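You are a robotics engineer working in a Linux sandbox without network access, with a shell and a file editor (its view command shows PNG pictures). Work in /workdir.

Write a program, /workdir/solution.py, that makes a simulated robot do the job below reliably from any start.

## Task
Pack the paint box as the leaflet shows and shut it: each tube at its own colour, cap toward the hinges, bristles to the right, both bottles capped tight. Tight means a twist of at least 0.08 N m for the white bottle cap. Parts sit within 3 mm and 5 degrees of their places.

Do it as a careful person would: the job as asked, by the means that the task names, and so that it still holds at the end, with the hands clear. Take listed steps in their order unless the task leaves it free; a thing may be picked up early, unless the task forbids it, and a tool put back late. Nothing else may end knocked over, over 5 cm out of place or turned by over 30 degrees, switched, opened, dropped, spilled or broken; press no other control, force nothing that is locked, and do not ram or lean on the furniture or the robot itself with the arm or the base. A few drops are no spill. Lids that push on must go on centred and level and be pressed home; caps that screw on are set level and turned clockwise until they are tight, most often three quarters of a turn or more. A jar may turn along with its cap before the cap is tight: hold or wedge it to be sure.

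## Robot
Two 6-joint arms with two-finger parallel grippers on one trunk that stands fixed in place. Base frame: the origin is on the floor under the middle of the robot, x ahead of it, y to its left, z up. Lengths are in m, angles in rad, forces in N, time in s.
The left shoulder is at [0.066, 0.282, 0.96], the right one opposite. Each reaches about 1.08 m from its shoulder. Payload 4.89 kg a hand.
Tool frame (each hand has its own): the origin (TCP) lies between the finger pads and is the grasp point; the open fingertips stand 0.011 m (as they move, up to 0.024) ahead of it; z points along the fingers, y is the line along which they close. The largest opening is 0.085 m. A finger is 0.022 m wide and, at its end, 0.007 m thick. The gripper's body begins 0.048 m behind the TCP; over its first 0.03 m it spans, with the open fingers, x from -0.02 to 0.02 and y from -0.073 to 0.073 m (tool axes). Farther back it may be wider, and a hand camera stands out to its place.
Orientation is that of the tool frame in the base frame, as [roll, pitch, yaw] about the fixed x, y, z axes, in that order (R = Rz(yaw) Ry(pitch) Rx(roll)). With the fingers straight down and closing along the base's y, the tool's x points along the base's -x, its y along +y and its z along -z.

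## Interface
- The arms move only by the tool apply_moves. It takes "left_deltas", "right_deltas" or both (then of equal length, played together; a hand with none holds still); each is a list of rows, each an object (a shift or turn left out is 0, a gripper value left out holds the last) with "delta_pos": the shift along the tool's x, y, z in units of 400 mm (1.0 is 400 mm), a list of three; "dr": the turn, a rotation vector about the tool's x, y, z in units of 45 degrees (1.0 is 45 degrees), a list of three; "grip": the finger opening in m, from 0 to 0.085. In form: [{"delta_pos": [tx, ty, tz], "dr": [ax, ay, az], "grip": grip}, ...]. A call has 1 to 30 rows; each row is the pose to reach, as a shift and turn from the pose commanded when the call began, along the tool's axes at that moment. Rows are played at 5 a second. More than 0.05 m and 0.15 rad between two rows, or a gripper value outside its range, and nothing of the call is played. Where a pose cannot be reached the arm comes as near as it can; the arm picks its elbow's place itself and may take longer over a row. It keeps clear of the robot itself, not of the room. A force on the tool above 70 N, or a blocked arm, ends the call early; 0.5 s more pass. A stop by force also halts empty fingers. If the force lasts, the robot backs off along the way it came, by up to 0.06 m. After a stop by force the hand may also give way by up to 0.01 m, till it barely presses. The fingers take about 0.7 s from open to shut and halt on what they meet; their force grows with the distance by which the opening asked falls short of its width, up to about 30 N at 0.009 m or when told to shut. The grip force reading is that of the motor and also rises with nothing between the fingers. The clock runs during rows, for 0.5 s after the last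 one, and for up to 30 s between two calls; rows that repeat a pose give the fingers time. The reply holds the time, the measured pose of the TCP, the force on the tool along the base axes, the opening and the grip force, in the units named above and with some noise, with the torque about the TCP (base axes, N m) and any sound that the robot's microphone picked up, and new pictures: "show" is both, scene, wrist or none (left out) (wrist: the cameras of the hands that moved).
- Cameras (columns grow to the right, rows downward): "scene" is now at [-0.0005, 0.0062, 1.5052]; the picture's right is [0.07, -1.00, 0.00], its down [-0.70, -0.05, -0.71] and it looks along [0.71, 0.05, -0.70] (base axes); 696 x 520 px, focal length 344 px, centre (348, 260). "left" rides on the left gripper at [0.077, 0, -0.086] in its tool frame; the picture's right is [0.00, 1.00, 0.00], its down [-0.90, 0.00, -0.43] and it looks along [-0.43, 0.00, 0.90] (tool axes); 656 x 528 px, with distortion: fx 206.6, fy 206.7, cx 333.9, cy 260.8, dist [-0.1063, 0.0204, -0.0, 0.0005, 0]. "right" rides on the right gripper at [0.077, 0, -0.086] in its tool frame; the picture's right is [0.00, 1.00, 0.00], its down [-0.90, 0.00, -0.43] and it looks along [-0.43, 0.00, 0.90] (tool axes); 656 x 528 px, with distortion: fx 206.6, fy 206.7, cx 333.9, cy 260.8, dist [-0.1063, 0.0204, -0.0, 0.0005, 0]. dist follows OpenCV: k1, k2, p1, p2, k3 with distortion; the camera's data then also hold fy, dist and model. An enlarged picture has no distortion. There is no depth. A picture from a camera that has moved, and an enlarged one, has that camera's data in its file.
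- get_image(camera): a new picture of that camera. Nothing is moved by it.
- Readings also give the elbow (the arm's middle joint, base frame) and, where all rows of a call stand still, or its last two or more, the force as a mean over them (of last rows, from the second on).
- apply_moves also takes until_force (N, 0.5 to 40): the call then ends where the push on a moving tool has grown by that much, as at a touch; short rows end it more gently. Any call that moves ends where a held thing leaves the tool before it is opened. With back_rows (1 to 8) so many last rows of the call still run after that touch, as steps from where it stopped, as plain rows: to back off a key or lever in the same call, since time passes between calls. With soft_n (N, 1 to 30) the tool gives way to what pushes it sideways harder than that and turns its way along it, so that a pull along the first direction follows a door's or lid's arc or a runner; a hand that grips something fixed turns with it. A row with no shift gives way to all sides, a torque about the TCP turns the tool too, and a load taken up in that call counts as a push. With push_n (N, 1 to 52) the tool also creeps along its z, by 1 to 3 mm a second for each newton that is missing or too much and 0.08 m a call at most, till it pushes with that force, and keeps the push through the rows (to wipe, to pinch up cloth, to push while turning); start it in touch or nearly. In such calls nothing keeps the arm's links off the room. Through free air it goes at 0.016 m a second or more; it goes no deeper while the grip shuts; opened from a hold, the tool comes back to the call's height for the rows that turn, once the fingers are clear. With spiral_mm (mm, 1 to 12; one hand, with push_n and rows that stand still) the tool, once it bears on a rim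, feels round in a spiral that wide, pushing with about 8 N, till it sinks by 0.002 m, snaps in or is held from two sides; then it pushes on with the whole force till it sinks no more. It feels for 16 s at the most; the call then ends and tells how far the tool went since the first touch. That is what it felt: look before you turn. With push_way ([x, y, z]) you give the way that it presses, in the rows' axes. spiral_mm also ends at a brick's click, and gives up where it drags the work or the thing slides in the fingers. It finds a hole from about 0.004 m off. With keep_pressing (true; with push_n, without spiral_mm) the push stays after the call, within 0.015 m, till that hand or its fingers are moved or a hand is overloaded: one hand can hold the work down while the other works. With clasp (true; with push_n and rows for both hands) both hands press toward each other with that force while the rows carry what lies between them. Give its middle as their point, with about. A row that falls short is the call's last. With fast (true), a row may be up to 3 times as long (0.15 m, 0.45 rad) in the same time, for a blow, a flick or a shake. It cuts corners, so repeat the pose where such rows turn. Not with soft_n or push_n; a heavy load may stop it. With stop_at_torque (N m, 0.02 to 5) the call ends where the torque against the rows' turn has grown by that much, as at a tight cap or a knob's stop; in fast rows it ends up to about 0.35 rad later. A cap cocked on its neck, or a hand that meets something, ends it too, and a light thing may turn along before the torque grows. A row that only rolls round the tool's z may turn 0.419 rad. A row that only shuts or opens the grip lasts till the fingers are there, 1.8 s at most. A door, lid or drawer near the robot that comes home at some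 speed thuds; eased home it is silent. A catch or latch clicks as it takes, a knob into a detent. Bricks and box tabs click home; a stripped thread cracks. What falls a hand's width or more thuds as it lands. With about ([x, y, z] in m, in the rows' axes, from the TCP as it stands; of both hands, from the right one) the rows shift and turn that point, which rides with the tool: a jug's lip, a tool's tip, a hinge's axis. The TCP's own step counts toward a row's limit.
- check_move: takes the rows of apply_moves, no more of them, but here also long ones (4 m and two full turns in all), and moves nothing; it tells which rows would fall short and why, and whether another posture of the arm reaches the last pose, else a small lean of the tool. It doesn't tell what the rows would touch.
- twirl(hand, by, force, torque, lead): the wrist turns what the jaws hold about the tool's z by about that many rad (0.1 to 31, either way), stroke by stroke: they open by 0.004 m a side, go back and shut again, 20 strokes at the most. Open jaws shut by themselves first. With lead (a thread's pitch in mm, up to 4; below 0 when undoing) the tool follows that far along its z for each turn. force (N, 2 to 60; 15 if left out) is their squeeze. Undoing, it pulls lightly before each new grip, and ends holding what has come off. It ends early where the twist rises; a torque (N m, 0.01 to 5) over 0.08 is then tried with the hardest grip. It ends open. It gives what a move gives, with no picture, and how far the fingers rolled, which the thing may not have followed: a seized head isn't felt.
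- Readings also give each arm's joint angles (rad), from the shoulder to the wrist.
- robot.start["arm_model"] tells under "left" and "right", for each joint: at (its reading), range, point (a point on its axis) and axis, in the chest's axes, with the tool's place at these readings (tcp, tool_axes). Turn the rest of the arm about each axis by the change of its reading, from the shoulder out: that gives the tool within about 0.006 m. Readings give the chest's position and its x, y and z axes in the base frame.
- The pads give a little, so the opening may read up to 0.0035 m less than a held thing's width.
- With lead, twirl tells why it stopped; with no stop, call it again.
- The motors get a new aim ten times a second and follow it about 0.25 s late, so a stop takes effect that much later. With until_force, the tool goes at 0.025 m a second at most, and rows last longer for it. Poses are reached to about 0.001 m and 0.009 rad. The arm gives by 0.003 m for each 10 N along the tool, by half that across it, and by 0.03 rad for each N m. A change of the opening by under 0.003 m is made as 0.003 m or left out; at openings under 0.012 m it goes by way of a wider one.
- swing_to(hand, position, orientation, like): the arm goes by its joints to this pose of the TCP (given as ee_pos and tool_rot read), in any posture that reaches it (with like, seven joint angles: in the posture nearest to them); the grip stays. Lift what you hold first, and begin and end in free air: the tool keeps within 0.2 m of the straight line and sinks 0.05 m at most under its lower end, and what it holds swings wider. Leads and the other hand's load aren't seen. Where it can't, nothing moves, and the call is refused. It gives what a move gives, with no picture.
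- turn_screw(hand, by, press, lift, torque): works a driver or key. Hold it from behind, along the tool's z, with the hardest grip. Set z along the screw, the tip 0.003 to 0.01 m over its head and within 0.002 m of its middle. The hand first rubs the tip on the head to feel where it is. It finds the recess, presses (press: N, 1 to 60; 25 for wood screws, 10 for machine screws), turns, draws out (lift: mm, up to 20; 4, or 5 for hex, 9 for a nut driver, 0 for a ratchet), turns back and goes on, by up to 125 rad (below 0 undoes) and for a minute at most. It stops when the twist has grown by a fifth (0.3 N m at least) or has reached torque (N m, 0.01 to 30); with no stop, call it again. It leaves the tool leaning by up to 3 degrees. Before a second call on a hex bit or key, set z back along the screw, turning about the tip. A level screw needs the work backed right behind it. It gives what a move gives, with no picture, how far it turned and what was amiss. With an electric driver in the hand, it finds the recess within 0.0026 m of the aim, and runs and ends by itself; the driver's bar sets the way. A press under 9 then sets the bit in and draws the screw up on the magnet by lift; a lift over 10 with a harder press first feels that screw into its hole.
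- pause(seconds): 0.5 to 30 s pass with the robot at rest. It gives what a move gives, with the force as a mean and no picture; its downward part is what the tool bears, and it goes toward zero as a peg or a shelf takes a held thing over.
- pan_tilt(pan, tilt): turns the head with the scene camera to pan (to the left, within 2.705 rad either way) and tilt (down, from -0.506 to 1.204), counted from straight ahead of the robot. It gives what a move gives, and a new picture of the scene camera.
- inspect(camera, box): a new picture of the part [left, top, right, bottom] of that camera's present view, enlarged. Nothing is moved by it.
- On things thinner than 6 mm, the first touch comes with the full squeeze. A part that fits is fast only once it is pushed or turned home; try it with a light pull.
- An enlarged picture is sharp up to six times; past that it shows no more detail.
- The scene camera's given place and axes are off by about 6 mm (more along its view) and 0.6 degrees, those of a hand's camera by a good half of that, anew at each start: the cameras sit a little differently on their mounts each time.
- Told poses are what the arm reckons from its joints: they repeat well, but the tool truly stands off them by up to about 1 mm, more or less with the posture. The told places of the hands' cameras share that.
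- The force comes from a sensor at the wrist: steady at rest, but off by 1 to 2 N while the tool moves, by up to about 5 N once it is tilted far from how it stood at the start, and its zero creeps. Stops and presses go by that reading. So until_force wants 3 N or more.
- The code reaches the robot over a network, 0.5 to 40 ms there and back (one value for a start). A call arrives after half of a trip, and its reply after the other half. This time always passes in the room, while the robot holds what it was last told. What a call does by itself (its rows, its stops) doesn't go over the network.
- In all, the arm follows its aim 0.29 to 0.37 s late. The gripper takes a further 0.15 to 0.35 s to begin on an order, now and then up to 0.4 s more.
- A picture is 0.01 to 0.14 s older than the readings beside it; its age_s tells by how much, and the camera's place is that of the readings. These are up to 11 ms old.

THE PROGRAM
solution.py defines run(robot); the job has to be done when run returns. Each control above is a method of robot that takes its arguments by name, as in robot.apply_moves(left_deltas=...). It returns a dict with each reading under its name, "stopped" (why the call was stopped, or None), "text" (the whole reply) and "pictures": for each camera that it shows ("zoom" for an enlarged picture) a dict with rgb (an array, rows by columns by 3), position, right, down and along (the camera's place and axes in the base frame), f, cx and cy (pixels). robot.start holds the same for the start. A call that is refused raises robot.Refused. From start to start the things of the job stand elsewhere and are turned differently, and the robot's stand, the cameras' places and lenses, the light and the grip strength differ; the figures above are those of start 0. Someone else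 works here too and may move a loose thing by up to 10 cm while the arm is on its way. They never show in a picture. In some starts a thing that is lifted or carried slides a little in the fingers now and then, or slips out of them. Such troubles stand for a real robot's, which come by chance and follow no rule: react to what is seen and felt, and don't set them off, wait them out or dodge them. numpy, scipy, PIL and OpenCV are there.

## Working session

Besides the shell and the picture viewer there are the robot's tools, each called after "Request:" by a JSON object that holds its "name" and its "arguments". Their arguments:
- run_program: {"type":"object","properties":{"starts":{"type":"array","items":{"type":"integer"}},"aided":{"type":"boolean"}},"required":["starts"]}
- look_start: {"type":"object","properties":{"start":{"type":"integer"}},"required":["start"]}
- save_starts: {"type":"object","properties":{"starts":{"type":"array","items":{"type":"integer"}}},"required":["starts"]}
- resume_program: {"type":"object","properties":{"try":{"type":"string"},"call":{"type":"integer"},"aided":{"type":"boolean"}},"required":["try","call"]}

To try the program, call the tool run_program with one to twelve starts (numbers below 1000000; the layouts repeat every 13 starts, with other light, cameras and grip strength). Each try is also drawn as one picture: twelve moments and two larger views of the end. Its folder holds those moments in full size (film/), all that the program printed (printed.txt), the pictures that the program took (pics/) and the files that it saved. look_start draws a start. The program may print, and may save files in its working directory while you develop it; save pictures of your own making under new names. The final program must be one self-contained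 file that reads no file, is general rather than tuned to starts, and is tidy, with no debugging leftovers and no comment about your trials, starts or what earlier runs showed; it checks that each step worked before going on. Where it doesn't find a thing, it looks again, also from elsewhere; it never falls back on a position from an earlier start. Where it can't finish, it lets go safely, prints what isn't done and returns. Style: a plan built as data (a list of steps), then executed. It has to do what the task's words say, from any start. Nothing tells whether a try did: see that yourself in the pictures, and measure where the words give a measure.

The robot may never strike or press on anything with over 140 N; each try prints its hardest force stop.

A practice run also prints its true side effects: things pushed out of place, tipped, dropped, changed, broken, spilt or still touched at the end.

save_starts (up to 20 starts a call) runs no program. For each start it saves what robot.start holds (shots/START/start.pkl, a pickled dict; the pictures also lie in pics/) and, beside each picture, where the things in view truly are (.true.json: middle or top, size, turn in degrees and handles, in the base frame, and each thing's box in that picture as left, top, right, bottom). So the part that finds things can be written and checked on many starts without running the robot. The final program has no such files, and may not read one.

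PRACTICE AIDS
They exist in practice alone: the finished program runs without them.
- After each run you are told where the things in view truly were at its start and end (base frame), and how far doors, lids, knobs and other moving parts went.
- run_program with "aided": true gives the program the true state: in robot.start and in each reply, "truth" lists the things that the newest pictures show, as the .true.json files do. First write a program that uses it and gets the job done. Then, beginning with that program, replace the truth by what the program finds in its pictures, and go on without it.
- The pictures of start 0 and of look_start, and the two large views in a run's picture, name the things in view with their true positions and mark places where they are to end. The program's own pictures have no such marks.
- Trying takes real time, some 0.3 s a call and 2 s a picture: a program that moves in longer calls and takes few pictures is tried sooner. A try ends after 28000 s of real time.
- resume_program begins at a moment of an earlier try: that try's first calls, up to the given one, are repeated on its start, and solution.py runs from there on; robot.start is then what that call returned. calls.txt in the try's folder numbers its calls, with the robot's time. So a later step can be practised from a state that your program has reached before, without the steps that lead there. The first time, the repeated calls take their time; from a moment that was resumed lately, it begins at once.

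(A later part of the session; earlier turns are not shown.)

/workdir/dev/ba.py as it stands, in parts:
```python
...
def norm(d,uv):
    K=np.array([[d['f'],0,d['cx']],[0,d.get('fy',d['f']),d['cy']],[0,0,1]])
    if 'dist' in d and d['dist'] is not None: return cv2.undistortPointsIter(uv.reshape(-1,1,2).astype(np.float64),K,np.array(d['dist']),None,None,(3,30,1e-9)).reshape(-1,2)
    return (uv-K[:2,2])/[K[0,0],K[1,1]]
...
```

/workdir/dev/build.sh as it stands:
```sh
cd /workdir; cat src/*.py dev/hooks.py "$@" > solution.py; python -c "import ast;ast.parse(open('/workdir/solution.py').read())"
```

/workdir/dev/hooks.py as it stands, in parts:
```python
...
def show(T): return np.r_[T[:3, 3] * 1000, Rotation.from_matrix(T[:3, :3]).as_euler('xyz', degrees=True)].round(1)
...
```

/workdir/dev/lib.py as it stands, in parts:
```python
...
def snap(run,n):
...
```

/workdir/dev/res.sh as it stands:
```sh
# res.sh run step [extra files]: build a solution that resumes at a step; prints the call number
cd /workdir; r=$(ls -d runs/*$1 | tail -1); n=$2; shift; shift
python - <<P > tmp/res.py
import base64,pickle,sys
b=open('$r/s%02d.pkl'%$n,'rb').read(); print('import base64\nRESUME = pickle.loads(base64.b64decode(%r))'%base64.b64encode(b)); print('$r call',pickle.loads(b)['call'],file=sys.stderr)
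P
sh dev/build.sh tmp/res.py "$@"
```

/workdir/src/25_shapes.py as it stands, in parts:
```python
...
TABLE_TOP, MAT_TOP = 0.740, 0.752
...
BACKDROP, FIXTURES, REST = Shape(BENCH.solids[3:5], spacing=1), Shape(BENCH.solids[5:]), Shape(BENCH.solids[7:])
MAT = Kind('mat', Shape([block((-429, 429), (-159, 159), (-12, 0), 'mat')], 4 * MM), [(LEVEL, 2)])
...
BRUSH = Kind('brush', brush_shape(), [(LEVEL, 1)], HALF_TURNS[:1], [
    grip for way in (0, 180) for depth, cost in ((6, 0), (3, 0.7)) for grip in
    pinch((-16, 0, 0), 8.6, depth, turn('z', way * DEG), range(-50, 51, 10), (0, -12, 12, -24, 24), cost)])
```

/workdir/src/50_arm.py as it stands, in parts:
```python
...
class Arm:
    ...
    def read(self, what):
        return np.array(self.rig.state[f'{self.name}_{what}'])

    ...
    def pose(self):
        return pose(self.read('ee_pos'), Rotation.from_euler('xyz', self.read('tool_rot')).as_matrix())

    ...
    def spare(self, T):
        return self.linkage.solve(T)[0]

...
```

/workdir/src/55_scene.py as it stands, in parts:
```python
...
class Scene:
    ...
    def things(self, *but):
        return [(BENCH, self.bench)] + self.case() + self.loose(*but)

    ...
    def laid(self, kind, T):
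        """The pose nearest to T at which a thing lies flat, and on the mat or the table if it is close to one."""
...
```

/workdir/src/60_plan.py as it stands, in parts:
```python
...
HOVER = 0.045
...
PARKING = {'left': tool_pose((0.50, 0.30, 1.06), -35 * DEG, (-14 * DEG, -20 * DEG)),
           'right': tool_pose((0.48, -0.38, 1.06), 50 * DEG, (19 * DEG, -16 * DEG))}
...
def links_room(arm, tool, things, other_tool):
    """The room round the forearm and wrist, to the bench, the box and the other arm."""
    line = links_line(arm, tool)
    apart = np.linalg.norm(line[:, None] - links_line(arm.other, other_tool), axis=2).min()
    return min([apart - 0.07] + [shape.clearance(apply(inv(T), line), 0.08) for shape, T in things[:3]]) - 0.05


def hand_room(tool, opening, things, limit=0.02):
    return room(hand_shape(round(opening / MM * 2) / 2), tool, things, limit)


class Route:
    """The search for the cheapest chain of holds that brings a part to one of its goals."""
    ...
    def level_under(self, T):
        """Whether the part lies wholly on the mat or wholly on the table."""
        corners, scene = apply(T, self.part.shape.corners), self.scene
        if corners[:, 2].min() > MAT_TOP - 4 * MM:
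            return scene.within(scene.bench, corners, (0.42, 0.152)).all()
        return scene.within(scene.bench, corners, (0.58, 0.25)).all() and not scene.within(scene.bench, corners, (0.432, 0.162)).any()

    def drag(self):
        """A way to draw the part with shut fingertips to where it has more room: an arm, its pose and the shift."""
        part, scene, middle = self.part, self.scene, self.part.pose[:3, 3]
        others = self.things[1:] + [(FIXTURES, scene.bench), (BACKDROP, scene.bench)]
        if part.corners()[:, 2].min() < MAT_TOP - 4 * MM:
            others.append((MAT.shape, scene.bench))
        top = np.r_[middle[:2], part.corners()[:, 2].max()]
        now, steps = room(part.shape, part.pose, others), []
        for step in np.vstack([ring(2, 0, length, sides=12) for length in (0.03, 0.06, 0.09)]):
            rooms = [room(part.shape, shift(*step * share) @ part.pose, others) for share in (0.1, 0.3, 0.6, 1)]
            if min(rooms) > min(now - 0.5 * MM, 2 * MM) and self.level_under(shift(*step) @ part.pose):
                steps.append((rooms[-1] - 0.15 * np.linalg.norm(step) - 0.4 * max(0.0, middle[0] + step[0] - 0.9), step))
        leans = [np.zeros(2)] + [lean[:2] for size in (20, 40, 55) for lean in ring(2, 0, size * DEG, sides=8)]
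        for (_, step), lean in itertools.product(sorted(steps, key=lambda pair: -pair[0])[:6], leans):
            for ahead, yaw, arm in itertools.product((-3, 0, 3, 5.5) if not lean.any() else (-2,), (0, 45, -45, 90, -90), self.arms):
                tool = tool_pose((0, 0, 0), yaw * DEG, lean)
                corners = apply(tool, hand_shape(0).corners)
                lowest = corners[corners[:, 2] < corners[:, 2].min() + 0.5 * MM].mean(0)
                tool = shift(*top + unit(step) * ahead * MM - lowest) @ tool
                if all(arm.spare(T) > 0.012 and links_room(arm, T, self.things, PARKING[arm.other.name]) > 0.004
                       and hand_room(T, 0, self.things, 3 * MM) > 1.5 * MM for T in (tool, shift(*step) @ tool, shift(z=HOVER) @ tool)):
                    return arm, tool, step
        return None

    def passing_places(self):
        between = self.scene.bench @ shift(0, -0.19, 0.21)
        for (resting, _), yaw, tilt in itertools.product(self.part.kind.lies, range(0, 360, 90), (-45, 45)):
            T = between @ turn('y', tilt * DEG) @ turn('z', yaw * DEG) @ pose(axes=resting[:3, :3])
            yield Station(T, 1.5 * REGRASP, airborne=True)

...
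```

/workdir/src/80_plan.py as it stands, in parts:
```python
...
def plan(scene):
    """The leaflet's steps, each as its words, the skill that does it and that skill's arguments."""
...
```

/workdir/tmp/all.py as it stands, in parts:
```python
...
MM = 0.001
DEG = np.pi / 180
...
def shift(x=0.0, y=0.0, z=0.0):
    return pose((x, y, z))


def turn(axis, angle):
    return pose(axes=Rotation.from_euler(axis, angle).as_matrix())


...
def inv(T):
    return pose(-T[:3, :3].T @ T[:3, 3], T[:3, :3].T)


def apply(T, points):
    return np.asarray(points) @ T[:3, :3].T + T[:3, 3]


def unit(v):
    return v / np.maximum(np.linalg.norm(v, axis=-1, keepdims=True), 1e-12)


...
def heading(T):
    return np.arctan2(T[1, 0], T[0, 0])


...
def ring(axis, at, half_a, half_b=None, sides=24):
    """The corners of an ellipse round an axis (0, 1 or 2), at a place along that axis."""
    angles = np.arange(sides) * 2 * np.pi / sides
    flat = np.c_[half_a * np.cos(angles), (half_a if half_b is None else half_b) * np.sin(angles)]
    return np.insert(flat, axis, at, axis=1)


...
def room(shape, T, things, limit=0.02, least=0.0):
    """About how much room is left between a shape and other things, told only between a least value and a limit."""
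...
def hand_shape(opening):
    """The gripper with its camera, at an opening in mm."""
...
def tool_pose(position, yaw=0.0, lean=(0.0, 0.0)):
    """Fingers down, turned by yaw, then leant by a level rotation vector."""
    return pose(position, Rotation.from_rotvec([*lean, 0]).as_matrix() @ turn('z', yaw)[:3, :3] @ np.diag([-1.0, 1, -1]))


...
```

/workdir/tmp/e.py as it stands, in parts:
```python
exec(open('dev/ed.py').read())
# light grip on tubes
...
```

```bash
cd /workdir && cat src/10_geom.py src/20_hand.py src/40_kin.py dev/lib.py dev/t34.py
```

```text
"""Pack the paint box as its leaflet shows, and shut it.

Things are found by fitting their shapes to the pictures of the hand cameras. Grasps are chosen by
reach and clearance, and every step is checked by eye and by feel before the next one begins.
Shapes are written in mm; everything else is in m and rad, and poses are 4 x 4 matrices.
"""
import copy
import functools
import heapq
import itertools

import cv2
import numpy as np
from scipy.optimize import linear_sum_assignment
from scipy.spatial import ConvexHull
from scipy.spatial.transform import Rotation

MM = 0.001
DEG = np.pi / 180
UP = np.array([0.0, 0.0, 1.0])


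# ---------------------------------------------------------------------------------- geometry

def pose(position=(0, 0, 0), axes=np.eye(3)):
    T = np.eye(4)
    T[:3, :3], T[:3, 3] = axes, position
    return T


def shift(x=0.0, y=0.0, z=0.0):
    return pose((x, y, z))


def turn(axis, angle):
    return pose(axes=Rotation.from_euler(axis, angle).as_matrix())


def nudge(six):
    """The pose of a shift followed by a rotation vector."""
    return pose(six[:3], Rotation.from_rotvec(six[3:6]).as_matrix())


def six_of(T):
    return np.r_[T[:3, 3], Rotation.from_matrix(T[:3, :3]).as_rotvec()]


def inv(T):
    return pose(-T[:3, :3].T @ T[:3, 3], T[:3, :3].T)


def apply(T, points):
    return np.asarray(points) @ T[:3, :3].T + T[:3, 3]


def unit(v):
    return v / np.maximum(np.linalg.norm(v, axis=-1, keepdims=True), 1e-12)


def gap(A, B):
    """Distance and angle between two poses."""
    six = six_of(inv(A) @ B)
    return np.linalg.norm(six[:3]), np.linalg.norm(six[3:])


def heading(T):
    return np.arctan2(T[1, 0], T[0, 0])


def levelled(T, height):
    return pose((*T[:2, 3], height)) @ turn('z', heading(T))


class Solid:
    """A convex body of one colour, given by its corners in mm."""

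    def __init__(self, corners, colour=None):
        hull = ConvexHull(np.asarray(corners, float) * MM)
        self.corners, self.colour = hull.points[hull.vertices], colour
        self.planes = hull.equations[np.unique(hull.equations.round(6), axis=0, return_index=True)[1]]
        self.edges = []
        for face, others in enumerate(hull.neighbors):
            for corner, other in enumerate(others):
                normals = hull.equations[[face, other], :3]
                if other > face and normals[0] @ normals[1] < 0.99999:
                    self.edges.append(np.r_[hull.points[np.delete(hull.simplices[face], corner)], normals])


def block(xs, ys, zs, colour=None):
    return Solid(list(itertools.product(xs, ys, zs)), colour)


def ring(axis, at, half_a, half_b=None, sides=24):
    """The corners of an ellipse round an axis (0, 1 or 2), at a place along that axis."""
    angles = np.arange(sides) * 2 * np.pi / sides
    flat = np.c_[half_a * np.cos(angles), (half_a if half_b is None else half_b) * np.sin(angles)]
    return np.insert(flat, axis, at, axis=1)


def lathe(axis, colour, *sections):
    return Solid(np.vstack([ring(axis, *section) for section in sections]), colour)


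def spread(start, end, spacing):
    count = max(1, int(round(np.linalg.norm(end - start) / spacing)))
    return start + (end - start) * ((np.arange(count) + 0.5) / count)[:, None]


class Shape:
    """A rigid thing made of convex solids, with sample points along its edges."""

    def __init__(self, solids, spacing=2 * MM):
        self.solids = solids
        self.corners = np.vstack([solid.corners for solid in solids])
        self.low = np.array([solid.corners.min(0) for solid in solids])
        self.high = np.array([solid.corners.max(0) for solid in solids])
        rows = [np.r_[point, unit(edge[1] - edge[0]), edge[2], edge[3], index]
                for index, solid in enumerate(solids) for edge in solid.edges
                for point in spread(edge[0], edge[1], spacing)]
        self.points, self.tangents, self.side_a, self.side_b, owner = np.split(np.array(rows), [3, 6, 9, 12], axis=1)
        self.owner = owner[:, 0].astype(int)
        self.crease = np.sum(self.side_a * self.side_b, axis=1) < np.cos(28 * DEG)

    def cast(self, eye, rays):
        """For rays from one point: how far along each the shape is met, on which solid, and its normal there."""
        reach, which, normal = np.full(len(rays), np.inf), np.full(len(rays), -1), np.zeros((len(rays), 3))
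        middles = (self.low + self.high) / 2 - eye
        spare = np.sum(middles ** 2 - (self.high - self.low) ** 2 / 4, axis=1)
        passing = np.maximum(middles @ unit(rays).T, 0) ** 2 > spare[:, None]
        for index in np.flatnonzero(passing.any(1)):
            solid, near = self.solids[index], np.flatnonzero(passing[index])
            slope = rays[near] @ solid.planes[:, :3].T
            slope[np.abs(slope) < 1e-12] = 1e-12
            at = -(solid.planes[:, :3] @ eye + solid.planes[:, 3]) / slope
            entries = np.where(slope < 0, at, -np.inf)
            enter, leave = entries.max(1), np.where(slope > 0, at, np.inf).min(1)
            met = (enter < leave) & (enter > 0) & (enter < reach[near])
            reach[near[met]], which[near[met]] = enter[met], index
            normal[near[met]] = solid.planes[entries[met].argmax(1), :3]
        return reach, which, normal

    def clearance(self, points, limit):
        """About how far the nearest of the points is outside the shape (negative inside), up to a limit."""
        points = points[np.all((points > self.low.min(0) - limit) & (points < self.high.max(0) + limit), axis=1)]
        if len(points) == 0:
            return limit
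        near = np.all((self.high > points.min(0) - limit) & (self.low < points.max(0) + limit), axis=1)
        planes = [self.solids[index].planes for index in np.flatnonzero(near)]
        return min([limit] + [(points @ p[:, :3].T + p[:, 3]).max(1).min() for p in planes])


def room(shape, T, things, limit=0.02, least=0.0):
    """About how much room is left between a shape and other things, told only between a least value and a limit."""
    for other, U in things:
        between = inv(U) @ T
        corners = apply(between, shape.corners)
        if np.all(corners.max(0) > other.low.min(0) - limit) and np.all(corners.min(0) < other.high.max(0) + limit):
            limit = other.clearance(apply(between, shape.points), limit) if limit > least else limit
            limit = shape.clearance(apply(inv(between), other.points), limit) if limit > least else limit
    return limit


# ---------------------------------------------------------------------------------- the hand

OPEN = 0.085
MOUNT = pose((0.077, 0, -0.086)) @ turn('y', -25.5 * DEG) @ turn('z', 90 * DEG)
PAD = ((11, -37.2), (11, -3.1), (8.8, 0))
BACKING = [(7.5, out, z) for out, z in ((6, -3), (13.5, -7), (13.5, -45), (6, -45))]


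def tip_ahead(width):
    """How far the fingertips stand ahead of the TCP at an opening."""
    return np.sqrt(0.05715 ** 2 - (width / 2 - 0.006) ** 2) - 0.0325


def finger_solids(width, profile, colour=None):
    """A solid on each finger, from (half breadth, distance out from the pad's face, height over its tip)."""
    half, tip = width / 2 / MM, tip_ahead(width) / MM
    return [Solid([(s * x, side * (half + out), tip + z) for s in (-1, 1) for x, out, z in profile], colour)
            for side in (-1, 1)]


@functools.lru_cache(maxsize=None)
def pad_shape(opening):
    """The finger ends as their camera sees them, at an opening in mm."""
    layers = [([(x, out, z) for x, z in PAD for out in outs], colour)
              for outs, colour in (((0.15, 1.7), 'skin'), ((1.7, 6.85), 'pad'))] + [(BACKING, 'backing')]
    return Shape([solid for layer in layers for solid in finger_solids(opening * MM, *layer)], spacing=1 * MM)


@functools.lru_cache(maxsize=None)
def hand_shape(opening):
    """The gripper with its camera, at an opening in mm."""
    width = opening * MM
    solids = finger_solids(width, [(x, out, z) for x, z in PAD for out in (0, 6.7)]) + finger_solids(width, BACKING)
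    half, tip, knuckle = opening / 2, tip_ahead(width) / MM, min(68.5, 62.5 + opening / 8)
    outer = [(half + out, tip + z) for out, z in ((0, -37), (14, -37.5), (26.5, -42.5), (30.5, -45.5))]
    links = ((13.5, outer + [(knuckle, -60 - opening / 4), (knuckle, -80), (38, -90)]),
             (19.5, [(half, tip - 36), (half + 13.5, tip - 36), (22, -85), (6, -85)]))
    solids += [Solid([(s * breadth, side * y, z) for s in (-1, 1) for y, z in corners])
               for breadth, corners in links for side in (-1, 1)]
    solids += [block((-20, 20), (-43, 43), (-100, -48)), lathe(2, None, (-95, 39), (-165, 39)),
               block((30, 103), (-18, 18), (-118, -84)), block((-58, -30), (-18, 18), (-124, -84))]
    return Shape(solids, spacing=3 * MM)


@functools.lru_cache(maxsize=None)
def finger_screen(opening):
    """What of the gripper hides things from its own camera, at an opening in mm."""
    width = opening * MM
    solids = finger_solids(width, [(12, out, z) for out in (-0.8, 15.5) for z in (1, -45)])
    solids += finger_solids(width, [(21, -1, -33), (21, 38, -33), (21, 3 - opening / 2, -80), (21, 75 - opening / 2, -80)])
    return Shape(solids + [block((-24, 24), (-75, 75), (-70, -44))], spacing=1)


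def tool_pose(position, yaw=0.0, lean=(0.0, 0.0)):
    """Fingers down, turned by yaw, then leant by a level rotation vector."""
    return pose(position, Rotation.from_rotvec([*lean, 0]).as_matrix() @ turn('z', yaw)[:3, :3] @ np.diag([-1.0, 1, -1]))


def yaw_and_lean(T):
    axis = np.cross(-UP, T[:3, 2])
    lean = unit(axis) * np.arctan2(np.linalg.norm(axis), -T[2, 2])
    upright = Rotation.from_rotvec(-lean).as_matrix() @ T[:3, :3]
    return np.arctan2(-upright[0, 1], upright[1, 1]), lean[:2]


class Grip:
    """A way to hold a thing: the tool's pose in the thing's frame, and the thing's width there."""

    def __init__(self, T, width, cost):
        self.pose, self.width, self.cost = T, width, cost

    def centred(self, T):
        """A thing's pose in the tool's frame, after the closing fingers have brought it to their middle."""
        return shift(y=-(T @ self.pose)[1, 3]) @ T


def pinch(centre, width, depth, frame=np.eye(4), leans=range(-60, 61, 10), rolls=(0,), cost=0.0):
    """Grips on a point of a thing (in mm), with the pads reaching a depth beyond that point.

    The fingers come down the frame's z and close along its y; they lean about y and roll about x, in degrees.
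    """
    grips = []
    for lean, roll in itertools.product(leans, rolls):
        sin, cos, aside = abs(np.sin(lean * DEG)), np.cos(lean * DEG), np.clip(-lean / 5, -5, 5)
        bite = max(2.5, (depth + sin * abs(aside) - max(sin * x + cos * z for x, z in PAD)) / cos)
        T = pose(np.array(centre) * MM) @ frame @ tool_pose((0, 0, 0)) @ turn('x', roll * DEG) @ turn('y', lean * DEG)
        grips.append(Grip(T @ shift(-aside * MM, 0, bite * MM - tip_ahead(width * MM)), width * MM, cost + abs(roll) / 40))
    return grips


# ---------------------------------------------------------------------------------- the arms' reach

class Linkage:
    """An arm's joints for poses of its tool, with the elbow up and the wrist turned outward."""

    def __init__(self, model, chest):
        points, axes = np.array(model['point']), np.array(model['axis'])
        self.base, across = points[0] + chest, axes[1]

        def planar(v):
            return np.linalg.norm(v - across * (v @ across))

        self.upper, self.fore = planar(points[3] - points[1]), planar(points[4] - points[3])
        wrist = points[6] + axes[6] * ((points[5] - points[6]) @ axes[6])
        self.offset = (wrist - points[0]) @ across
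        self.knuckle = planar(wrist - points[4])
        self.tool = np.linalg.norm(wrist - model['tcp'])

    def solve(self, T):
        """For one pose or many: the reach to spare (negative where a joint forbids it), the wrist's roll,
        and the line of the links from the elbow to the gripper."""
        x, y, z, tcp = (T[..., :3, column] for column in range(4))
        wrist = tcp - self.tool * z
        flat = np.linalg.norm(wrist[..., :2] - self.base[:2], axis=-1)
        pan = np.arctan2(wrist[..., 1] - self.base[1], wrist[..., 0] - self.base[0])
        pan = pan - np.arcsin(self.offset / np.maximum(flat, 0.2))
        across = np.stack([-np.sin(pan), np.cos(pan), 0 * pan], axis=-1)
        outward = unit(np.cross(z, across))
        joint = wrist - self.offset * across - self.knuckle * outward
        length = np.linalg.norm(joint - self.base, axis=-1, keepdims=True)
        way = (joint - self.base) / length
        along = np.clip((self.upper ** 2 - self.fore ** 2 + length ** 2) / (2 * length), 0, self.upper)
        elbow = self.base + way * along + np.cross(way, across) * np.sqrt(self.upper ** 2 - along ** 2)
        roll = np.arctan2(np.sum(outward * y, axis=-1), -np.sum(outward * x, axis=-1))
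        allowed = (flat > 0.3) & (np.abs(roll) < 2.88) & (np.abs(np.sum(z * across, axis=-1)) < 0.93)
        housing = joint + self.offset * across
        links = np.stack([elbow - 0.025 * across, joint - 0.025 * across, housing, housing - 0.02 * outward, wrist, tcp - 0.2 * z], axis=-2)
        return np.where(allowed, self.upper + self.fore - length[..., 0], -1.0), roll, links
import pickle,glob,sys,time,os,json
open('/workdir/tmp/all%d.py'%os.getpid(),'w').write(''.join(open(_f).read() for _f in sorted(glob.glob('/workdir/src/*.py')))); os.replace('/workdir/tmp/all%d.py'%os.getpid(),'/workdir/tmp/all.py'); exec(compile(open('/workdir/tmp/all.py').read(),'/workdir/tmp/all.py','exec'))
np.set_printoptions(precision=2,suppress=True,linewidth=200)
def loadv(f,mount=MOUNT):
    d=pickle.load(open(f,'rb')); tool=camera_pose(d)@inv(MOUNT)
    v=View(d,tool@mount,[(finger_screen(round(d.get('width',.085)/MM)),tool)]); v.tool=tool; v.truth=d.get('truth'); v.name=f; v.width=d.get('width',.085); return v
def draw(v,items,sc=1,col=(0,255,0)):
    im=cv2.resize(v.rgb[...,::-1],None,fx=sc,fy=sc,interpolation=cv2.INTER_CUBIC).copy()
    for shape,T in items:
        for p in outline(v,shape,T)[1]: cv2.circle(im,tuple(np.round((p+0.5)*sc-0.5).astype(int)),0 if sc<2 else 1,col,-1)
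    return im[::-1,::-1]
def mont(ims,cols,sc,out='tmp/a.png'):
    ims=[cv2.resize(i,(int(656*sc),int(528*sc)),interpolation=cv2.INTER_AREA) for i in ims]
    while len(ims)%cols: ims.append(ims[0]*0)
    cv2.imwrite(out,np.vstack([np.hstack(ims[i:i+cols]) for i in range(0,len(ims),cols)]))
def truth(s):
    t=[]
    for f in ('scene','left','right'):
        for a in json.load(open(f'/workdir/shots/{s%13}/pics/000_{f}.true.json'))['things']:
            if not any(a['centre']==b['centre'] for b in t): t.append(a)
    return t
def bench_of(t):
    d={a['name'].split()[1]:a for a in t}
    p,q=np.array(d['violet']['centre'][:2]),np.array(d['divider']['centre'][:2])
    R=turn('z',np.arctan2(*(q-p)[::-1])-np.arctan2(159,610)); return pose([*p,0.752])@R@shift(.215,.079)
def show(T): return np.r_[T[:3,3]*1000,Rotation.from_matrix(T[:3,:3]).as_euler('xyz',degrees=True)].round(2)
def last_run(s=None):
    return sorted(glob.glob('/workdir/runs/*_start%s'%('*' if s is None else s)))[-1]
def loadd(run,n):
    d=pickle.load(open(f'{run}/v{n:03d}.pkl','rb')); d['rgb']=cv2.imdecode(d['jpg'],1)
    v=View(d,d['tool']@d['mount'],[(finger_screen(round(d['width']/MM)),d['tool'])]); v.tool=d['tool']; v.opening=round(d['width']/MM,1); v.d=d
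    S=Scene(); q=d['scene']; S.bench,S.box,S.lid,S.grey=q['bench'],q['box'],q['lid'],q['grey']
    for p,T in zip(S.parts,q['poses']): p.pose=T
    if d['held'] is not None: S.parts[d['held']].pose=d['tool']@d['in_hand']
    return v,S
def dots(v,shape,T,sc=2,pad=25,gain=1.0):
    i,w=support(v,shape,T); im=cv2.resize(np.uint8(255*(v.rgb[...,::-1]/255)**gain),None,fx=sc,fy=sc,interpolation=cv2.INTER_CUBIC); P=(v.project(apply(T,shape.points[i]))+.5)*sc-.5
    for q,k in zip(P,w): cv2.circle(im,tuple(np.round(q).astype(int)),1,(0,255*k,255*(1-k)),-1)
    a=np.maximum(P.min(0)-pad,0).astype(int); b=(P.max(0)+pad).astype(int); return im[a[1]:b[1],a[0]:b[0]][::-1,::-1]
def row(ims,out='tmp/a.png'):
    H=max(i.shape[0] for i in ims); cv2.imwrite(out,np.hstack([cv2.copyMakeBorder(i,0,H-i.shape[0],0,4,0) for i in ims]))
def dv(T): s=six_of(T); return np.r_[s[:3]*1000,s[3:]/DEG].round(1)
def camera_pose(picture):
    return pose(picture['position'], Rotation.from_matrix(np.stack([picture['right'], picture['down'], picture['along']], axis=1)).as_matrix())
def dots(v,shape,T,sc=2,pad=25,gain=1.0):
    i,px,_,_,w=match(v,shape,T,.6*MM); P=v.project(apply(T,shape.points[i])); w=w/(1+(np.linalg.norm(P-px,axis=1)/max(.9,.45*MM*v.f/gap(v.camera,T)[0]))**4)
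    im=cv2.resize(np.uint8(255*(v.rgb[...,::-1]/255)**gain),None,fx=sc,fy=sc,interpolation=cv2.INTER_CUBIC); P=(P+.5)*sc-.5
    for q,k in zip(P,w): cv2.circle(im,tuple(np.round(q).astype(int)),1,(0,255*k,255*(1-k)),-1)
    a=np.maximum(P.min(0)-pad,0).astype(int); b=(P.max(0)+pad).astype(int); return im[a[1]:b[1],a[0]:b[0]][::-1,::-1]
class Dummy:
    def __init__(s,start): s.start=start
def snap(run,n):
    "an offline Packer from a snapshot"
    R=pickle.load(open(sorted(glob.glob('/workdir/runs/*'+run))[-1]+'/s%02d.pkl'%n,'rb'))
    pk=Packer(Dummy({**R['state'],'pictures':R['lenses']})); S=pk.scene
    S.bench,S.box,S.lid,S.grey=(R[k] for k in ('bench','box','lid','grey'))
    for p,T in zip(S.parts,R['poses']): p.pose=T
    for a,(aim,mount,held,in_hand,w) in zip(pk.rig.arms,R['arms']): a.aim,a.mount,a.held,a.in_hand,a.held_width=aim,mount,None if held is None else S.parts[held],in_hand,w
    return pk
exec(open('dev/lib.py').read())
def tell(h):
    y, l = yaw_and_lean(h.tool); return '%s%s(%.2f,%.2f) y%.0f l%.0f/%.0f o%.0f c%.1f' % (h.arm.name[0], '^' * h.station.airborne, *h.tool[:2, 3], y / DEG, *(l / DEG), (h.opening - h.grip.width) / MM, h.cost)
def route(pk,part,goals):
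    t0=time.time(); r=Route(pk.scene,pk.rig.arms,part,goals).holds(); print(part.name,'%.0fs'%(time.time()-t0),' | '.join(tell(h) for h in r or [])); return r
if __name__=='__main__':
  for r in ('019_start8','018_start11','019_start12'):
    pk=snap(r,1); S=pk.scene; print(r,show(inv(S.bench)@S.box),show(inv(S.bench)@S.bar.pose))
    boxes=[pk.box_at(BOX_PIVOT,a) for a in np.linspace(0,np.pi,30)]; swept=[t for b in boxes for t in S.case(b)]
    print([(p.name,round(1000*room(p.shape,p.pose,swept,0.05))) for p in S.parts if room(p.shape,p.pose,swept,0.05)<.05])
    route(pk,S.bar,[Station(s.pose,s.cost,final=True) for s in Route(S,pk.rig.arms,S.bar).free_spots(swept)])
  pk=snap('019_start8',14); S=pk.scene; seat=plan(S)[14][3]; b=S.bottles[1]; print(show(inv(S.bench)@b.pose))
  route(pk,b,seat.stations(S.box)); S.move_box(S.bench@shift(0,BOX_HOME,0)); route(pk,b,seat.stations(S.box))
  R=Route(S,pk.rig.arms,b,seat.stations(S.box)); st=Station(b.pose); tools,c=R.rough(st)
  for a,t,g in np.argwhere(np.isfinite(c))[:40]:
      T=tools[t,g]; y,l=yaw_and_lean(T); print(a,t,g,'c%.1f y%.0f'%(c[a,t,g],y/DEG),l/DEG,'links %.0f'%(1000*links_room(R.arms[a],T,R.things,PARKING['left'])),['%.1f'%(1000*hand_room(T,R.grips[g].width+.004,[th])) for th in R.things[:3]])
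```

```bash
cd /workdir && ls runs | tail -30; ls runs/*022_start26 | head -50; grep -n "== step 18" -A60 runs/*022_start26/log.txt | cut -c1-220
```

```text
012_start6
013_start4
014_start4
015_start4
016_start4
017_start0
017_start4
017_start5
017_start6
018_start1
018_start11
018_start7
018_start8
019_start1
019_start12
019_start3
019_start8
020_start1
021_start16
021_start21
021_start24
021_start25
022_start26
022_start29
022_start37
022_start38
023_start29
024_start29
025_start29
026_start29
calls.txt
film
film.png
log.txt
pics
printed.txt
s00.pkl
s01.pkl
s02.pkl
s03.pkl
s04.pkl
s05.pkl
s06.pkl
s07.pkl
s08.pkl
s09.pkl
s10.pkl
s11.pkl
s12.pkl
s13.pkl
s14.pkl
s15.pkl
s16.pkl
s17.pkl
s18.pkl
solution.py
v001.pkl
v002.pkl
v003.pkl
v004.pkl
v005.pkl
v006.pkl
v007.pkl
v008.pkl
v009.pkl
v010.pkl
v011.pkl
v012.pkl
v013.pkl
v014.pkl
v015.pkl
v016.pkl
v017.pkl
v018.pkl
v019.pkl
v020.pkl
v021.pkl
v022.pkl
v023.pkl
v024.pkl
280:  665/433 == step 18 lay a brush in the racks
281-  665/433 route brush 0s l(0.68,-0.19) y87 l0/-0 o12 c0.3 | l(0.78,0.18) y87 l0/0 o6 c0.8
282-  670/437   settled v130 brush [66, 66, 59] [-1.3 -0.   0.4  0.   0.   0.4]
283-  670/437     err [ 0.8  1.6 -2.6]
284-  676/442   feel -0.0 [ 0.4 -0.  -0. ] [-0.1 -0.6  0.7]
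285-  678/443   jaws -0.4 -> 8.4 37.6 [-0.3 -0.5  0.8]
286-  679/444 route brush 0s l(0.78,0.18) y86 l-0/-0 o6 c0.8
287-  682/445    > apply_moves stopped in row 10 (left hand): the held thing left the tool; the commanded pose is now the measured one
288-  682/445 TROUBLE the left arm was stopped: stopped in row 10 (left hand): the held thing left the tool; the commanded pose is now the measured one [66, 59] [66, 59]
289-  693/452   box v133 True [-0.   0.1  0.1 -0.  -0.   0.1]
290-  693/452   find_near v133 brush [69, 69, 69, 72] [716.1  26.5 755.4  11.8   1.  -94.5] err [ 0.1  0.5 -1.6]
291-  693/452 route brush 3s 
292-  693/452   drag ('left', array([ 696.2,   26.5,  796.8, -180. ,   55. , -180. ]), array([-26.,  15.,   0.]))
293-  705/456   settled v135 brush [58, 76, 76] [ -0.5   0.9   0.9 -11.8  -1.   -0.3]
294-  705/456     err [ 0.8  0.9 -0.6]
295-  710/458   feel -0.5 [-0.1  0.6 -0.5] [-2.2  3.8  2.9]
296-  716/459   press [ -0.1   0.2 -18. ] [-1.6  3.2  2.8] [-0.3  0.1 -0.4]
297-  726/466   box v138 True [-0.3  0.   0.1  0.  -0.   0. ]
298-  726/466   find_near v138 brush [46, 50, 55, 57] [713.8  27.6 756.9  21.7   0.7 -94.2] err [-2.2  1.6 -0.1]
299-  726/466 route brush 2s 
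300-  726/466   drag ('left', array([ 698.1,   27.6,  786.1, -180. ,   40. , -180. ]), array([-15.,  26.,   0.]))
301-  738/470   settled v140 brush [55, 64, 69] [  0.1   2.3  -1.4 -21.7  -0.9  -0.6]
302-  738/470     err [ 0.4  1.4 -0.6]
303-  742/472    > apply_moves stopped in row 13 (left hand): touch
304-  742/472   feel 7.7 [0.2 0.1 7.7] [-1.2  2.   2.3]
305-  748/473   press [-0.3  0.1 -8.6] [-1.2  2.1  4.1] [-0.2 -0.1 -0.3]
306-  758/480   box v143 True [-0.1  0.1  0.2 -0.   0.  -0. ]
307-  758/480   find_near v143 brush [55, 64, 69, 69] [713.8  28.  757.9 -18.7   0.3 -94.5] err [-2.2  2.   1.9]
308-  758/480 route brush 2s 
309-  758/480   drag ('left', array([ 698.2,   28. ,  786.7, -180. ,   40. , -180. ]), array([-15.,  26.,   0.]))
310-  769/484   settled v145 brush [57, 48, 57] [ 0.2  1.5 -1.3 18.7 -0.5  1.7]
311-  769/484     err [-1.2  1.8  0.2]
312-  774/486    > apply_moves stopped in row 13 (left hand): touch
313-  774/486   feel 6.6 [0.1 0.4 6.6] [-1.7  2.3  2.4]
314-  780/487   press [-0.2  0.1 -9.2] [-0.8  2.3  3.7] [-0.2 -0.1 -0.3]
315-  789/494   box v148 True [ 0.3  0.  -0.4  0.  -0.  -0.1]
316-  789/494   find_near v148 brush [48, 57, 57, 57] [715.5  26.9 754.6  -6.3  -1.4 -94. ] err [-0.5  0.9 -1.4]
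317-  789/494 route brush 2s 
318-  789/494   drag ('left', array([ 699.9,   26.9,  782.1, -140. ,    0. ,  -90. ]), array([-26.,  15.,   0.]))
319-  800/498   settled v150 brush [42, 48, 64] [-0.   1.2  2.1  6.2  1.4 -0.7]
320-  800/498     err [0.9 0.9 0.5]
321-  804/500    > apply_moves stopped in row 10 (left hand): touch
322-  804/500   feel 12.1 [-0.5  0.1 12.1] [-1.6  2.5  1.5]
323-  810/501   press [-0.3 -0.2 -8.8] [-1.2  3.3  4.4] [-0.3 -0.1 -0.3]
324-  822/508   box v153 True [-0.2 -0.   0.2 -0.   0.   0.1]
325-  822/508   find_near v153 brush [53, 53, 56, 64] [712.3  27.4 756.2  16.7  -0.2 -93.3] err [-1.7  1.4 -0.8]
326-  822/508 route brush 3s 
327-  822/508   drag ('left', array([ 704. ,   27.4,  786.4, -180. ,   20. , -180. ]), array([-15.,  26.,   0.]))
328-  834/512   settled v155 brush [59, 75, 75] [ 0.1  2.6 -1.1 17.  -0.4 -0.7]
329-  834/512     err [ 1.1  1.1 -1.1]
330-  838/514    > apply_moves stopped in row 10 (left hand): touch
331-  838/514   feel 11.3 [-0.1 -0.3 11.3] [-0.4  1.   1.7]
332-  844/515   press [ 0.2 -0.6 -8.1] [ 0.9 -0.1  2.8] [-0.2 -0.1 -0.1]
333-  853/522   box v158 True [ 0.1  0.2 -0.  -0.  -0.  -0. ]
334-  853/522   find_near v158 brush [44, 45, 75, 75] [712.7  27.3 756.1  10.5  -0.5 -93.4] err [-1.3  1.3  0.1]
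335-  853/522 route brush 3s 
336-  853/522   drag ('left', array([ 701.6,   38.4,  786.2, -149.3,   27. , -172.5]), array([-15.,  26.,   0.]))
337-  866/526   settled v160 brush [51, 74, 74] [ 0.1  2.5 -1.  19.2 -0.1 -0.7]
338-  866/526     err [ 1.3  1.1 -0.5]
339-  870/528    > apply_moves stopped in row 11 (left hand): touch
340-  870/528   feel 9.4 [-0.   0.5  9.4] [-1.6  0.5  1.5]
```

```bash
cd /workdir && cat dev/ed.py && python - <<'E'
exec(open('dev/ed.py').read())
s=open('src/60_plan.py').read()
a=s.index("    def drag(self):"); b=s.index("    def passing_places")
s=s[:a]+'''    def drag(self):
        """A way to draw the part with shut fingertips to where it has more room: an arm, its pose and the shift."""
        part, scene = self.part, self.scene
        others = self.things[1:] + [(FIXTURES, scene.bench), (BACKDROP, scene.bench)]
        if part.corners()[:, 2].min() < MAT_TOP - 4 * MM:
            others.append((MAT.shape, scene.bench))
        # A brush would roll from under the fingers, except at its flat ferrule.
        top = np.r_[apply(part.pose, (0.045 * (part.kind is BRUSH), 0, 0))[:2], part.corners()[:, 2].max()]
        now, steps = room(part.shape, part.pose, others), []
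        for step in np.vstack([ring(2, 0, length, sides=12) for length in (0.02, 0.03, 0.06, 0.09)]) @ scene.box[:3, :3].T:
            rooms = [room(part.shape, shift(*step * share) @ part.pose, others, 0.03) for share in (0.1, 0.3, 0.6, 1)]
            if min(rooms) > min(now - 0.5 * MM, 2 * MM) and self.level_under(shift(*step) @ part.pose):
                steps.append((rooms[-1] - 0.15 * np.linalg.norm(step) - 0.4 * max(0.0, top[0] + step[0] - 0.9), step))
        leans = [np.zeros(2)] + [lean[:2] for size in (20, 40, 55) for lean in ring(2, 0, size * DEG, sides=8)]
        for (_, step), lean in itertools.product(sorted(steps, key=lambda pair: -pair[0])[:6], leans):
            for ahead, yaw, arm in itertools.product((-2,) if lean.any() else (-3, 0, 3, 5.5, 8), range(0, 360, 45), self.arms):
                tool = tool_pose((0, 0, 0), heading(scene.box) + yaw * DEG, lean)
                corners = apply(tool, hand_shape(0).corners)
                lowest = corners[corners[:, 2] < corners[:, 2].min() + 0.5 * MM].mean(0)
                tool = shift(*top + unit(step) * ahead * MM - lowest) @ tool
                if all(arm.spare(T) > 0.012 and links_room(arm, T, self.things, PARKING[arm.other.name]) > 0.004
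                       and hand_room(T, 0, self.things, 3 * MM) > 1 * MM for T in (tool, shift(*step) @ tool, shift(z=HOVER) @ tool)):
                    return arm, tool, step
        return None

'''+s[b:]
open('src/60_plan.py','w').write(s)
E
cat > tmp/t2.py <<'E'
__name__='x'; exec(open('dev/t34.py').read())
pk=snap('022_start26',18); S=pk.scene; _,_,b,seat=plan(S)[18]; print(show(inv(S.bench)@S.box))
for d in (0,5,8,12):
  b.pose=S.laid(BRUSH,pose((.7161-d*MM,.0265,.7563))@turn('z',-94.5*DEG)); print(show(inv(S.box)@b.pose));  t=time.time(); r=Route(S,pk.rig.arms,b).drag(); print(r and (r[0].name,show(r[1]),show(inv(S.box)@r[1]),r[2]*1000),time.time()-t)
E
python tmp/t2.py
```

```text
import os; os.chdir('/workdir')
def sub(f,a,b):
    import glob; f=glob.glob('src/%s*'%f)[0] if '/' not in f else f
    s=open(f).read(); assert s.count(a)==1,(f,a[:80],s.count(a)); open(f,'w').write(s.replace(a,b))
def between(f,a,z,b):
    "replace from the start of a up to (not including) z"
    import glob; f=glob.glob('src/%s*'%f)[0] if '/' not in f else f
    s=open(f).read(); assert s.count(a)==1,(f,a[:80],s.count(a)); i=s.index(a); j=s.index(z,i+1) if z else len(s); open(f,'w').write(s[:i]+b+s[j:])
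[ 0.55  4.67 -0.64 -0.    0.01 -0.06]
[  65.93 -109.03    4.95    0.     -0.01   -1.04]
('left', array([707.08, -18.03, 784.93, 180.  ,   0.  , 176.54]), array([ 110.92, -115.35,   33.59, -179.99,    0.  ,  -90.  ]), array([-29.95,   1.81,   0.  ])) 0.8727085590362549
[  66.23 -114.02    4.95    0.     -0.01   -1.04]
('left', array([707.57, -18.36, 784.93, 180.  ,   0.  , 176.54]), array([ 111.22, -114.84,   33.59, -179.99,    0.  ,  -90.  ]), array([-25.03,  16.54,   0.  ])) 0.6827731132507324
[  66.41 -117.02    4.95    0.     -0.01   -1.04]
('left', array([707.56, -18.54, 784.93, 180.  ,   0.  , 176.54]), array([ 111.4 , -114.83,   33.59, -179.99,    0.  ,  -90.  ]), array([-19.96,   1.21,   0.  ])) 0.6480326652526855
[  66.65 -121.01    4.95    0.     -0.01   -1.04]
('left', array([703.25, -17.02, 784.93, 180.  ,   0.  ,  86.54]), array([ 110.14, -119.23,   33.59,  180.  ,    0.01,  180.  ]), array([-17.89,  -8.94,  -0.  ])) 0.5876328945159912
```

```bash
cd /workdir && sh dev/res.sh 022_start26 18
```

```text
runs/022_start26 call 433
```

Request:
{"name": "resume_program", "arguments": {"try": "022_start26", "call": 433, "aided": true}}

```text
start 26: the program ran to its end; ended at 856 s after 118 calls; force stops 0; side effects: none; picture: runs/027_start26/film.png
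truly, at the start (base frame, m): walnut paint box middle [0.829, 0.086, 0.771], turned -93.0 degrees; small white paint tube middle [0.909, 0.419, 0.758], turned -88.0 degrees; small yellow paint tube middle [0.766, 0.366, 0.758], turned -88.0 degrees; small ochre paint tube middle [0.902, 0.297, 0.758], turned -93.0 degrees; small orange paint tube middle [0.773, 0.488, 0.758], turned -98.0 degrees; small crimson paint tube middle [0.905, 0.358, 0.758], turned -98.0 degrees; small violet paint tube middle [0.762, 0.305, 0.758], turned -98.0 degrees; small blue paint tube middle [0.769, 0.427, 0.758], turned -93.0 degrees; small umber paint tube middle [0.913, 0.48, 0.758], turned -93.0 degrees; tube keeper bar middle [0.654, 0.077, 0.757], turned -82.0 degrees; box divider middle [0.886, -0.313, 0.767], turned -93.0 degrees; box dipper middle [0.815, -0.402, 0.755], turned 122.0 degrees; square medium bottle middle [0.921, -0.135, 0.777], turned -93.0 degrees; square medium bottle middle [0.958, -0.206, 0.777], turned -133.0 degrees; short black brush middle [0.681, -0.211, 0.768], turned -93.0 degrees; short black brush middle [0.721, -0.213, 0.768], turned -93.0 degrees
truly, at the end (base frame, m): walnut paint box middle [0.829, 0.086, 0.771], turned -93.0 degrees; small white paint tube middle [0.882, 0.209, 0.764], turned -93.0 degrees; small yellow paint tube middle [0.88, 0.173, 0.764], turned -93.0 degrees; small ochre paint tube middle [0.878, 0.137, 0.764], turned -93.0 degrees; small crimson paint tube middle [0.874, 0.065, 0.764], turned -93.0 degrees; small violet paint tube middle [0.872, 0.029, 0.764], turned -93.0 degrees; small blue paint tube middle [0.87, -0.006, 0.764], turned -93.0 degrees; small umber paint tube middle [0.867, -0.041, 0.764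], turned -93.0 degrees; tube keeper bar middle [0.841, 0.084, 0.781], turned -93.0 degrees; box divider middle [0.775, 0.079, 0.773], turned -93.0 degrees; box dipper middle [0.772, 0.049, 0.773], turned -177.0 degrees; square medium bottle middle [0.77, 0.006, 0.783], turned -92.0 degrees; short black brush middle [0.779, 0.163, 0.783], turned -94.0 degrees; short black brush middle [0.754, 0.164, 0.782], turned -93.0 degrees; short black brush middle [0.805, 0.16, 0.782], turned -94.0 degrees; white bottle cap middle [0.77, 0.006, 0.804], turned 5.0 degrees
the left arm was stopped: stopped in row 10 (left hand): the held thing left the tool; the commanded pose is now the measured one
```

```bash
cd /workdir; cut -c1-200 runs/027_start26/log.txt
```

```text
    0/433 == step 18 lay a brush in the racks
    0/433 route brush 0s l(0.68,-0.19) y87 l0/-0 o12 c0.3 | l(0.78,0.18) y87 l0/0 o6 c0.8
  670/437   settled v2 brush [66, 66, 60] [-1.1  0.1  0.4 -0.   0.   0.3]
  670/437     err [ 0.8  1.4 -2.7]
  674/440   feel 0.2 [ 0.4 -0.2  0.2] [ 0.7 -0.4  0.1]
  676/441   jaws -0.4 -> 8.4 38.6 [ 0.2 -0.4  0.5]
  677/442 route brush 0s l(0.78,0.18) y87 l0/0 o6 c0.7
  680/443    > apply_moves stopped in row 10 (left hand): the held thing left the tool; the commanded pose is now the measured one
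  680/443 TROUBLE the left arm was stopped: stopped in row 10 (left hand): the held thing left the tool; the commanded pose is now the measured one [66, 60] [66, 60]
  691/450   box v5 True [-0.   0.  -0.   0.  -0.   0.1]
  691/450   find_near v5 brush [60, 60, 66, 66] [712.2  28.9 756.3   0.    0.  -94.5] err [ 0.2 -0.1 -0.7]
  691/450 route brush 4s 
  691/450   drag ('left', array([708.7, -15.9, 784.9, 180. ,   0. , 176.6]), array([-25. ,  16.5,  -0. ]))
  704/454   settled v7 brush [49, 60, 54] [-0.6  0.6 -0.1  0.  -0.   0.1]
  704/454     err [ 0.9  0.5 -0.8]
  708/456    > apply_moves stopped in row 7 (left hand): touch
  708/456   feel 16.7 [ 0.8 -0.6 16.7] [ 0.  -0.5  1.1]
  714/457   press [-0.2  0.5 -7.5] [ 0.6 -0.9  0.4] [ 0.1  0.1 -0. ]
  723/464   box v10 True [-0.   0.2  0.1  0.  -0.  -0. ]
  723/464   find_near v10 brush [57, 58, 58, 60] [702.2  30.8 756.3   0.    0.  -94.6] err [0.2 0.8 0.3]
  723/464 route brush 1s l(0.70,0.05) y-95 l0/-0 o4 c2.7 | l(0.78,0.18) y-93 l-0/-0 o6 c1.0
  734/468   settled v12 brush [69, 70, 63] [ 1.  -0.1  0.4 -0.   0.   0.4]
  734/468     err [ 0.  -0.2  0.7]
  740/472   feel -0.2 [-0.6  0.  -0.2] [0.5 0.  0.3]
  742/473   jaws -0.4 -> 8.7 37.6 [ 0.3 -0.1  0.4]
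  743/474 route brush 0s l(0.78,0.18) y-93 l0/0 o6 c0.3
  744/476   box v13 True [ 0.4 -0.8  0.4 -0.   0.  -0.4]
  744/477   load v14 [44, 53] [ 0.1 -0.3  1.4 -0.   0.6  0.1] err [-0.5 -0.  -0.9]
  747/479   box v15 False [0. 0. 0. 0. 0. 0.]
  756/484   box v17 True [-0.5  1.8 -0.1  0.   0.   0.3]
  756/484   found v17
  756/484 route brush 0s l(0.78,0.18) y-93 l-0/0 o6 c0.3
  762/487   box v18 True [ 0.5 -1.9  0.2  0.  -0.  -0.3]
  762/488   load v19 [54, 55] [ 0.   0.1  0.  -0.   0.  -0.1] err [ 0.6 -0.2 -1.1]
  764/490   box v20 False [0. 0. 0. 0. 0. 0.]
  773/495   box v22 True [-0.3  1.2  0.1 -0.  -0.   0.4]
  773/495   found v22
  773/495 route brush 0s l(0.78,0.18) y-93 l-1/0 o6 c0.3
  779/498   box v23 True [ 0.4 -1.3  0.   0.   0.  -0.4]
  779/499   load v24 [50, 57] [-0.4  0.   0.5  0.   0.9 -0. ] err [-0.3 -0.7 -1.5]
  781/501   box v25 True [-0.6 -0.   0.6 -0.   0.  -0.1]
  781/502   load v26 [51, 51] [ 0.6  0.4 -0.2  0.  -0.  -0.4] err [ 0.2  0.5 -1.1]
  790/507   feel -0.1 [-0.6 -0.1 -0.1] [ 0.2 -0.6  0.3]
  791/508   jaws 14.7 -> 14.3 0.0 [ 0.5 -0.4  0.2]
  792/510   box v27 True [ 0.5  0.3 -0.9  0.  -0.   0.2]
  792/510 seated brush True [59] [-0.2 -0.5  0.9 -0.1  0.7 -0.5] err [-0.2  0.   0.8]
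  792/510 == step 19 lay a brush in the racks
  792/510 route brush 2s l(0.73,-0.19) y-91 l-19/13 o12 c1.3 | l(0.76,0.18) y-92 l-19/13 o3 c2.0
  798/514   settled v29 brush [71, 72, 72] [-0.5 -0.4  2.1 -0.   0.1  0.2]
  798/514     err [ 0.3  0.1 -0.8]
  804/518   feel 0.4 [-0.1 -0.1  0.4] [-0.3 -1.4  0.5]
  806/519   jaws -0.4 -> 8.7 37.8 [ 0.3 -1.5  0.3]
  807/520 route brush 0s l(0.76,0.18) y-91 l-19/12 o3 c1.5
  810/522   box v30 True [-0.3  0.6  0.1 -0.  -0.   0.3]
  810/523   load v31 [69, 68] [-0.   0.2 -0.1 -0.1 -0.  -0.3] err [ 0.1  0.8 -0.4]
  813/525   box v32 True [ 0.  -0.3 -0.1  0.   0.  -0.1]
  813/526   load v33 [73, 73] [ 0.1 -0.1 -0.4 -0.1 -0.  -0.1] err [-0.3  0.8 -0.1]
  820/531   feel 0.1 [ 0.4 -0.4  0.1] [ 0.4 -1.4  0.3]
  822/532   jaws 11.5 -> 11.5 0.1 [ 0.2 -1.1  0.3]
  823/534   box v34 True [-0.1  0.   0.1  0.   0.   0.1]
  823/534 seated brush True [68] [ 0.4 -0.  -0.2  0.  -0.   0.2] err [-0.8  0.1 -0.2]
  823/534 == step 20 shut the lid
  834/541   feel 0.6 [-0.5  0.1  0.3] [-1.8  3.   1.6]
  836/542   jaws 34.0 -> 40.0 22.1 [-0.3  2.8  4.4]
  848/545    > apply_moves stopped in row 4 (left hand): touch
  849/546   jaws 60.0 -> 60.8 0.0 [-1.6  2.9  2.1]
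  856/551   jaws 85.0 -> 85.1 0.1 [-0.7  0.6 -0.3]
```

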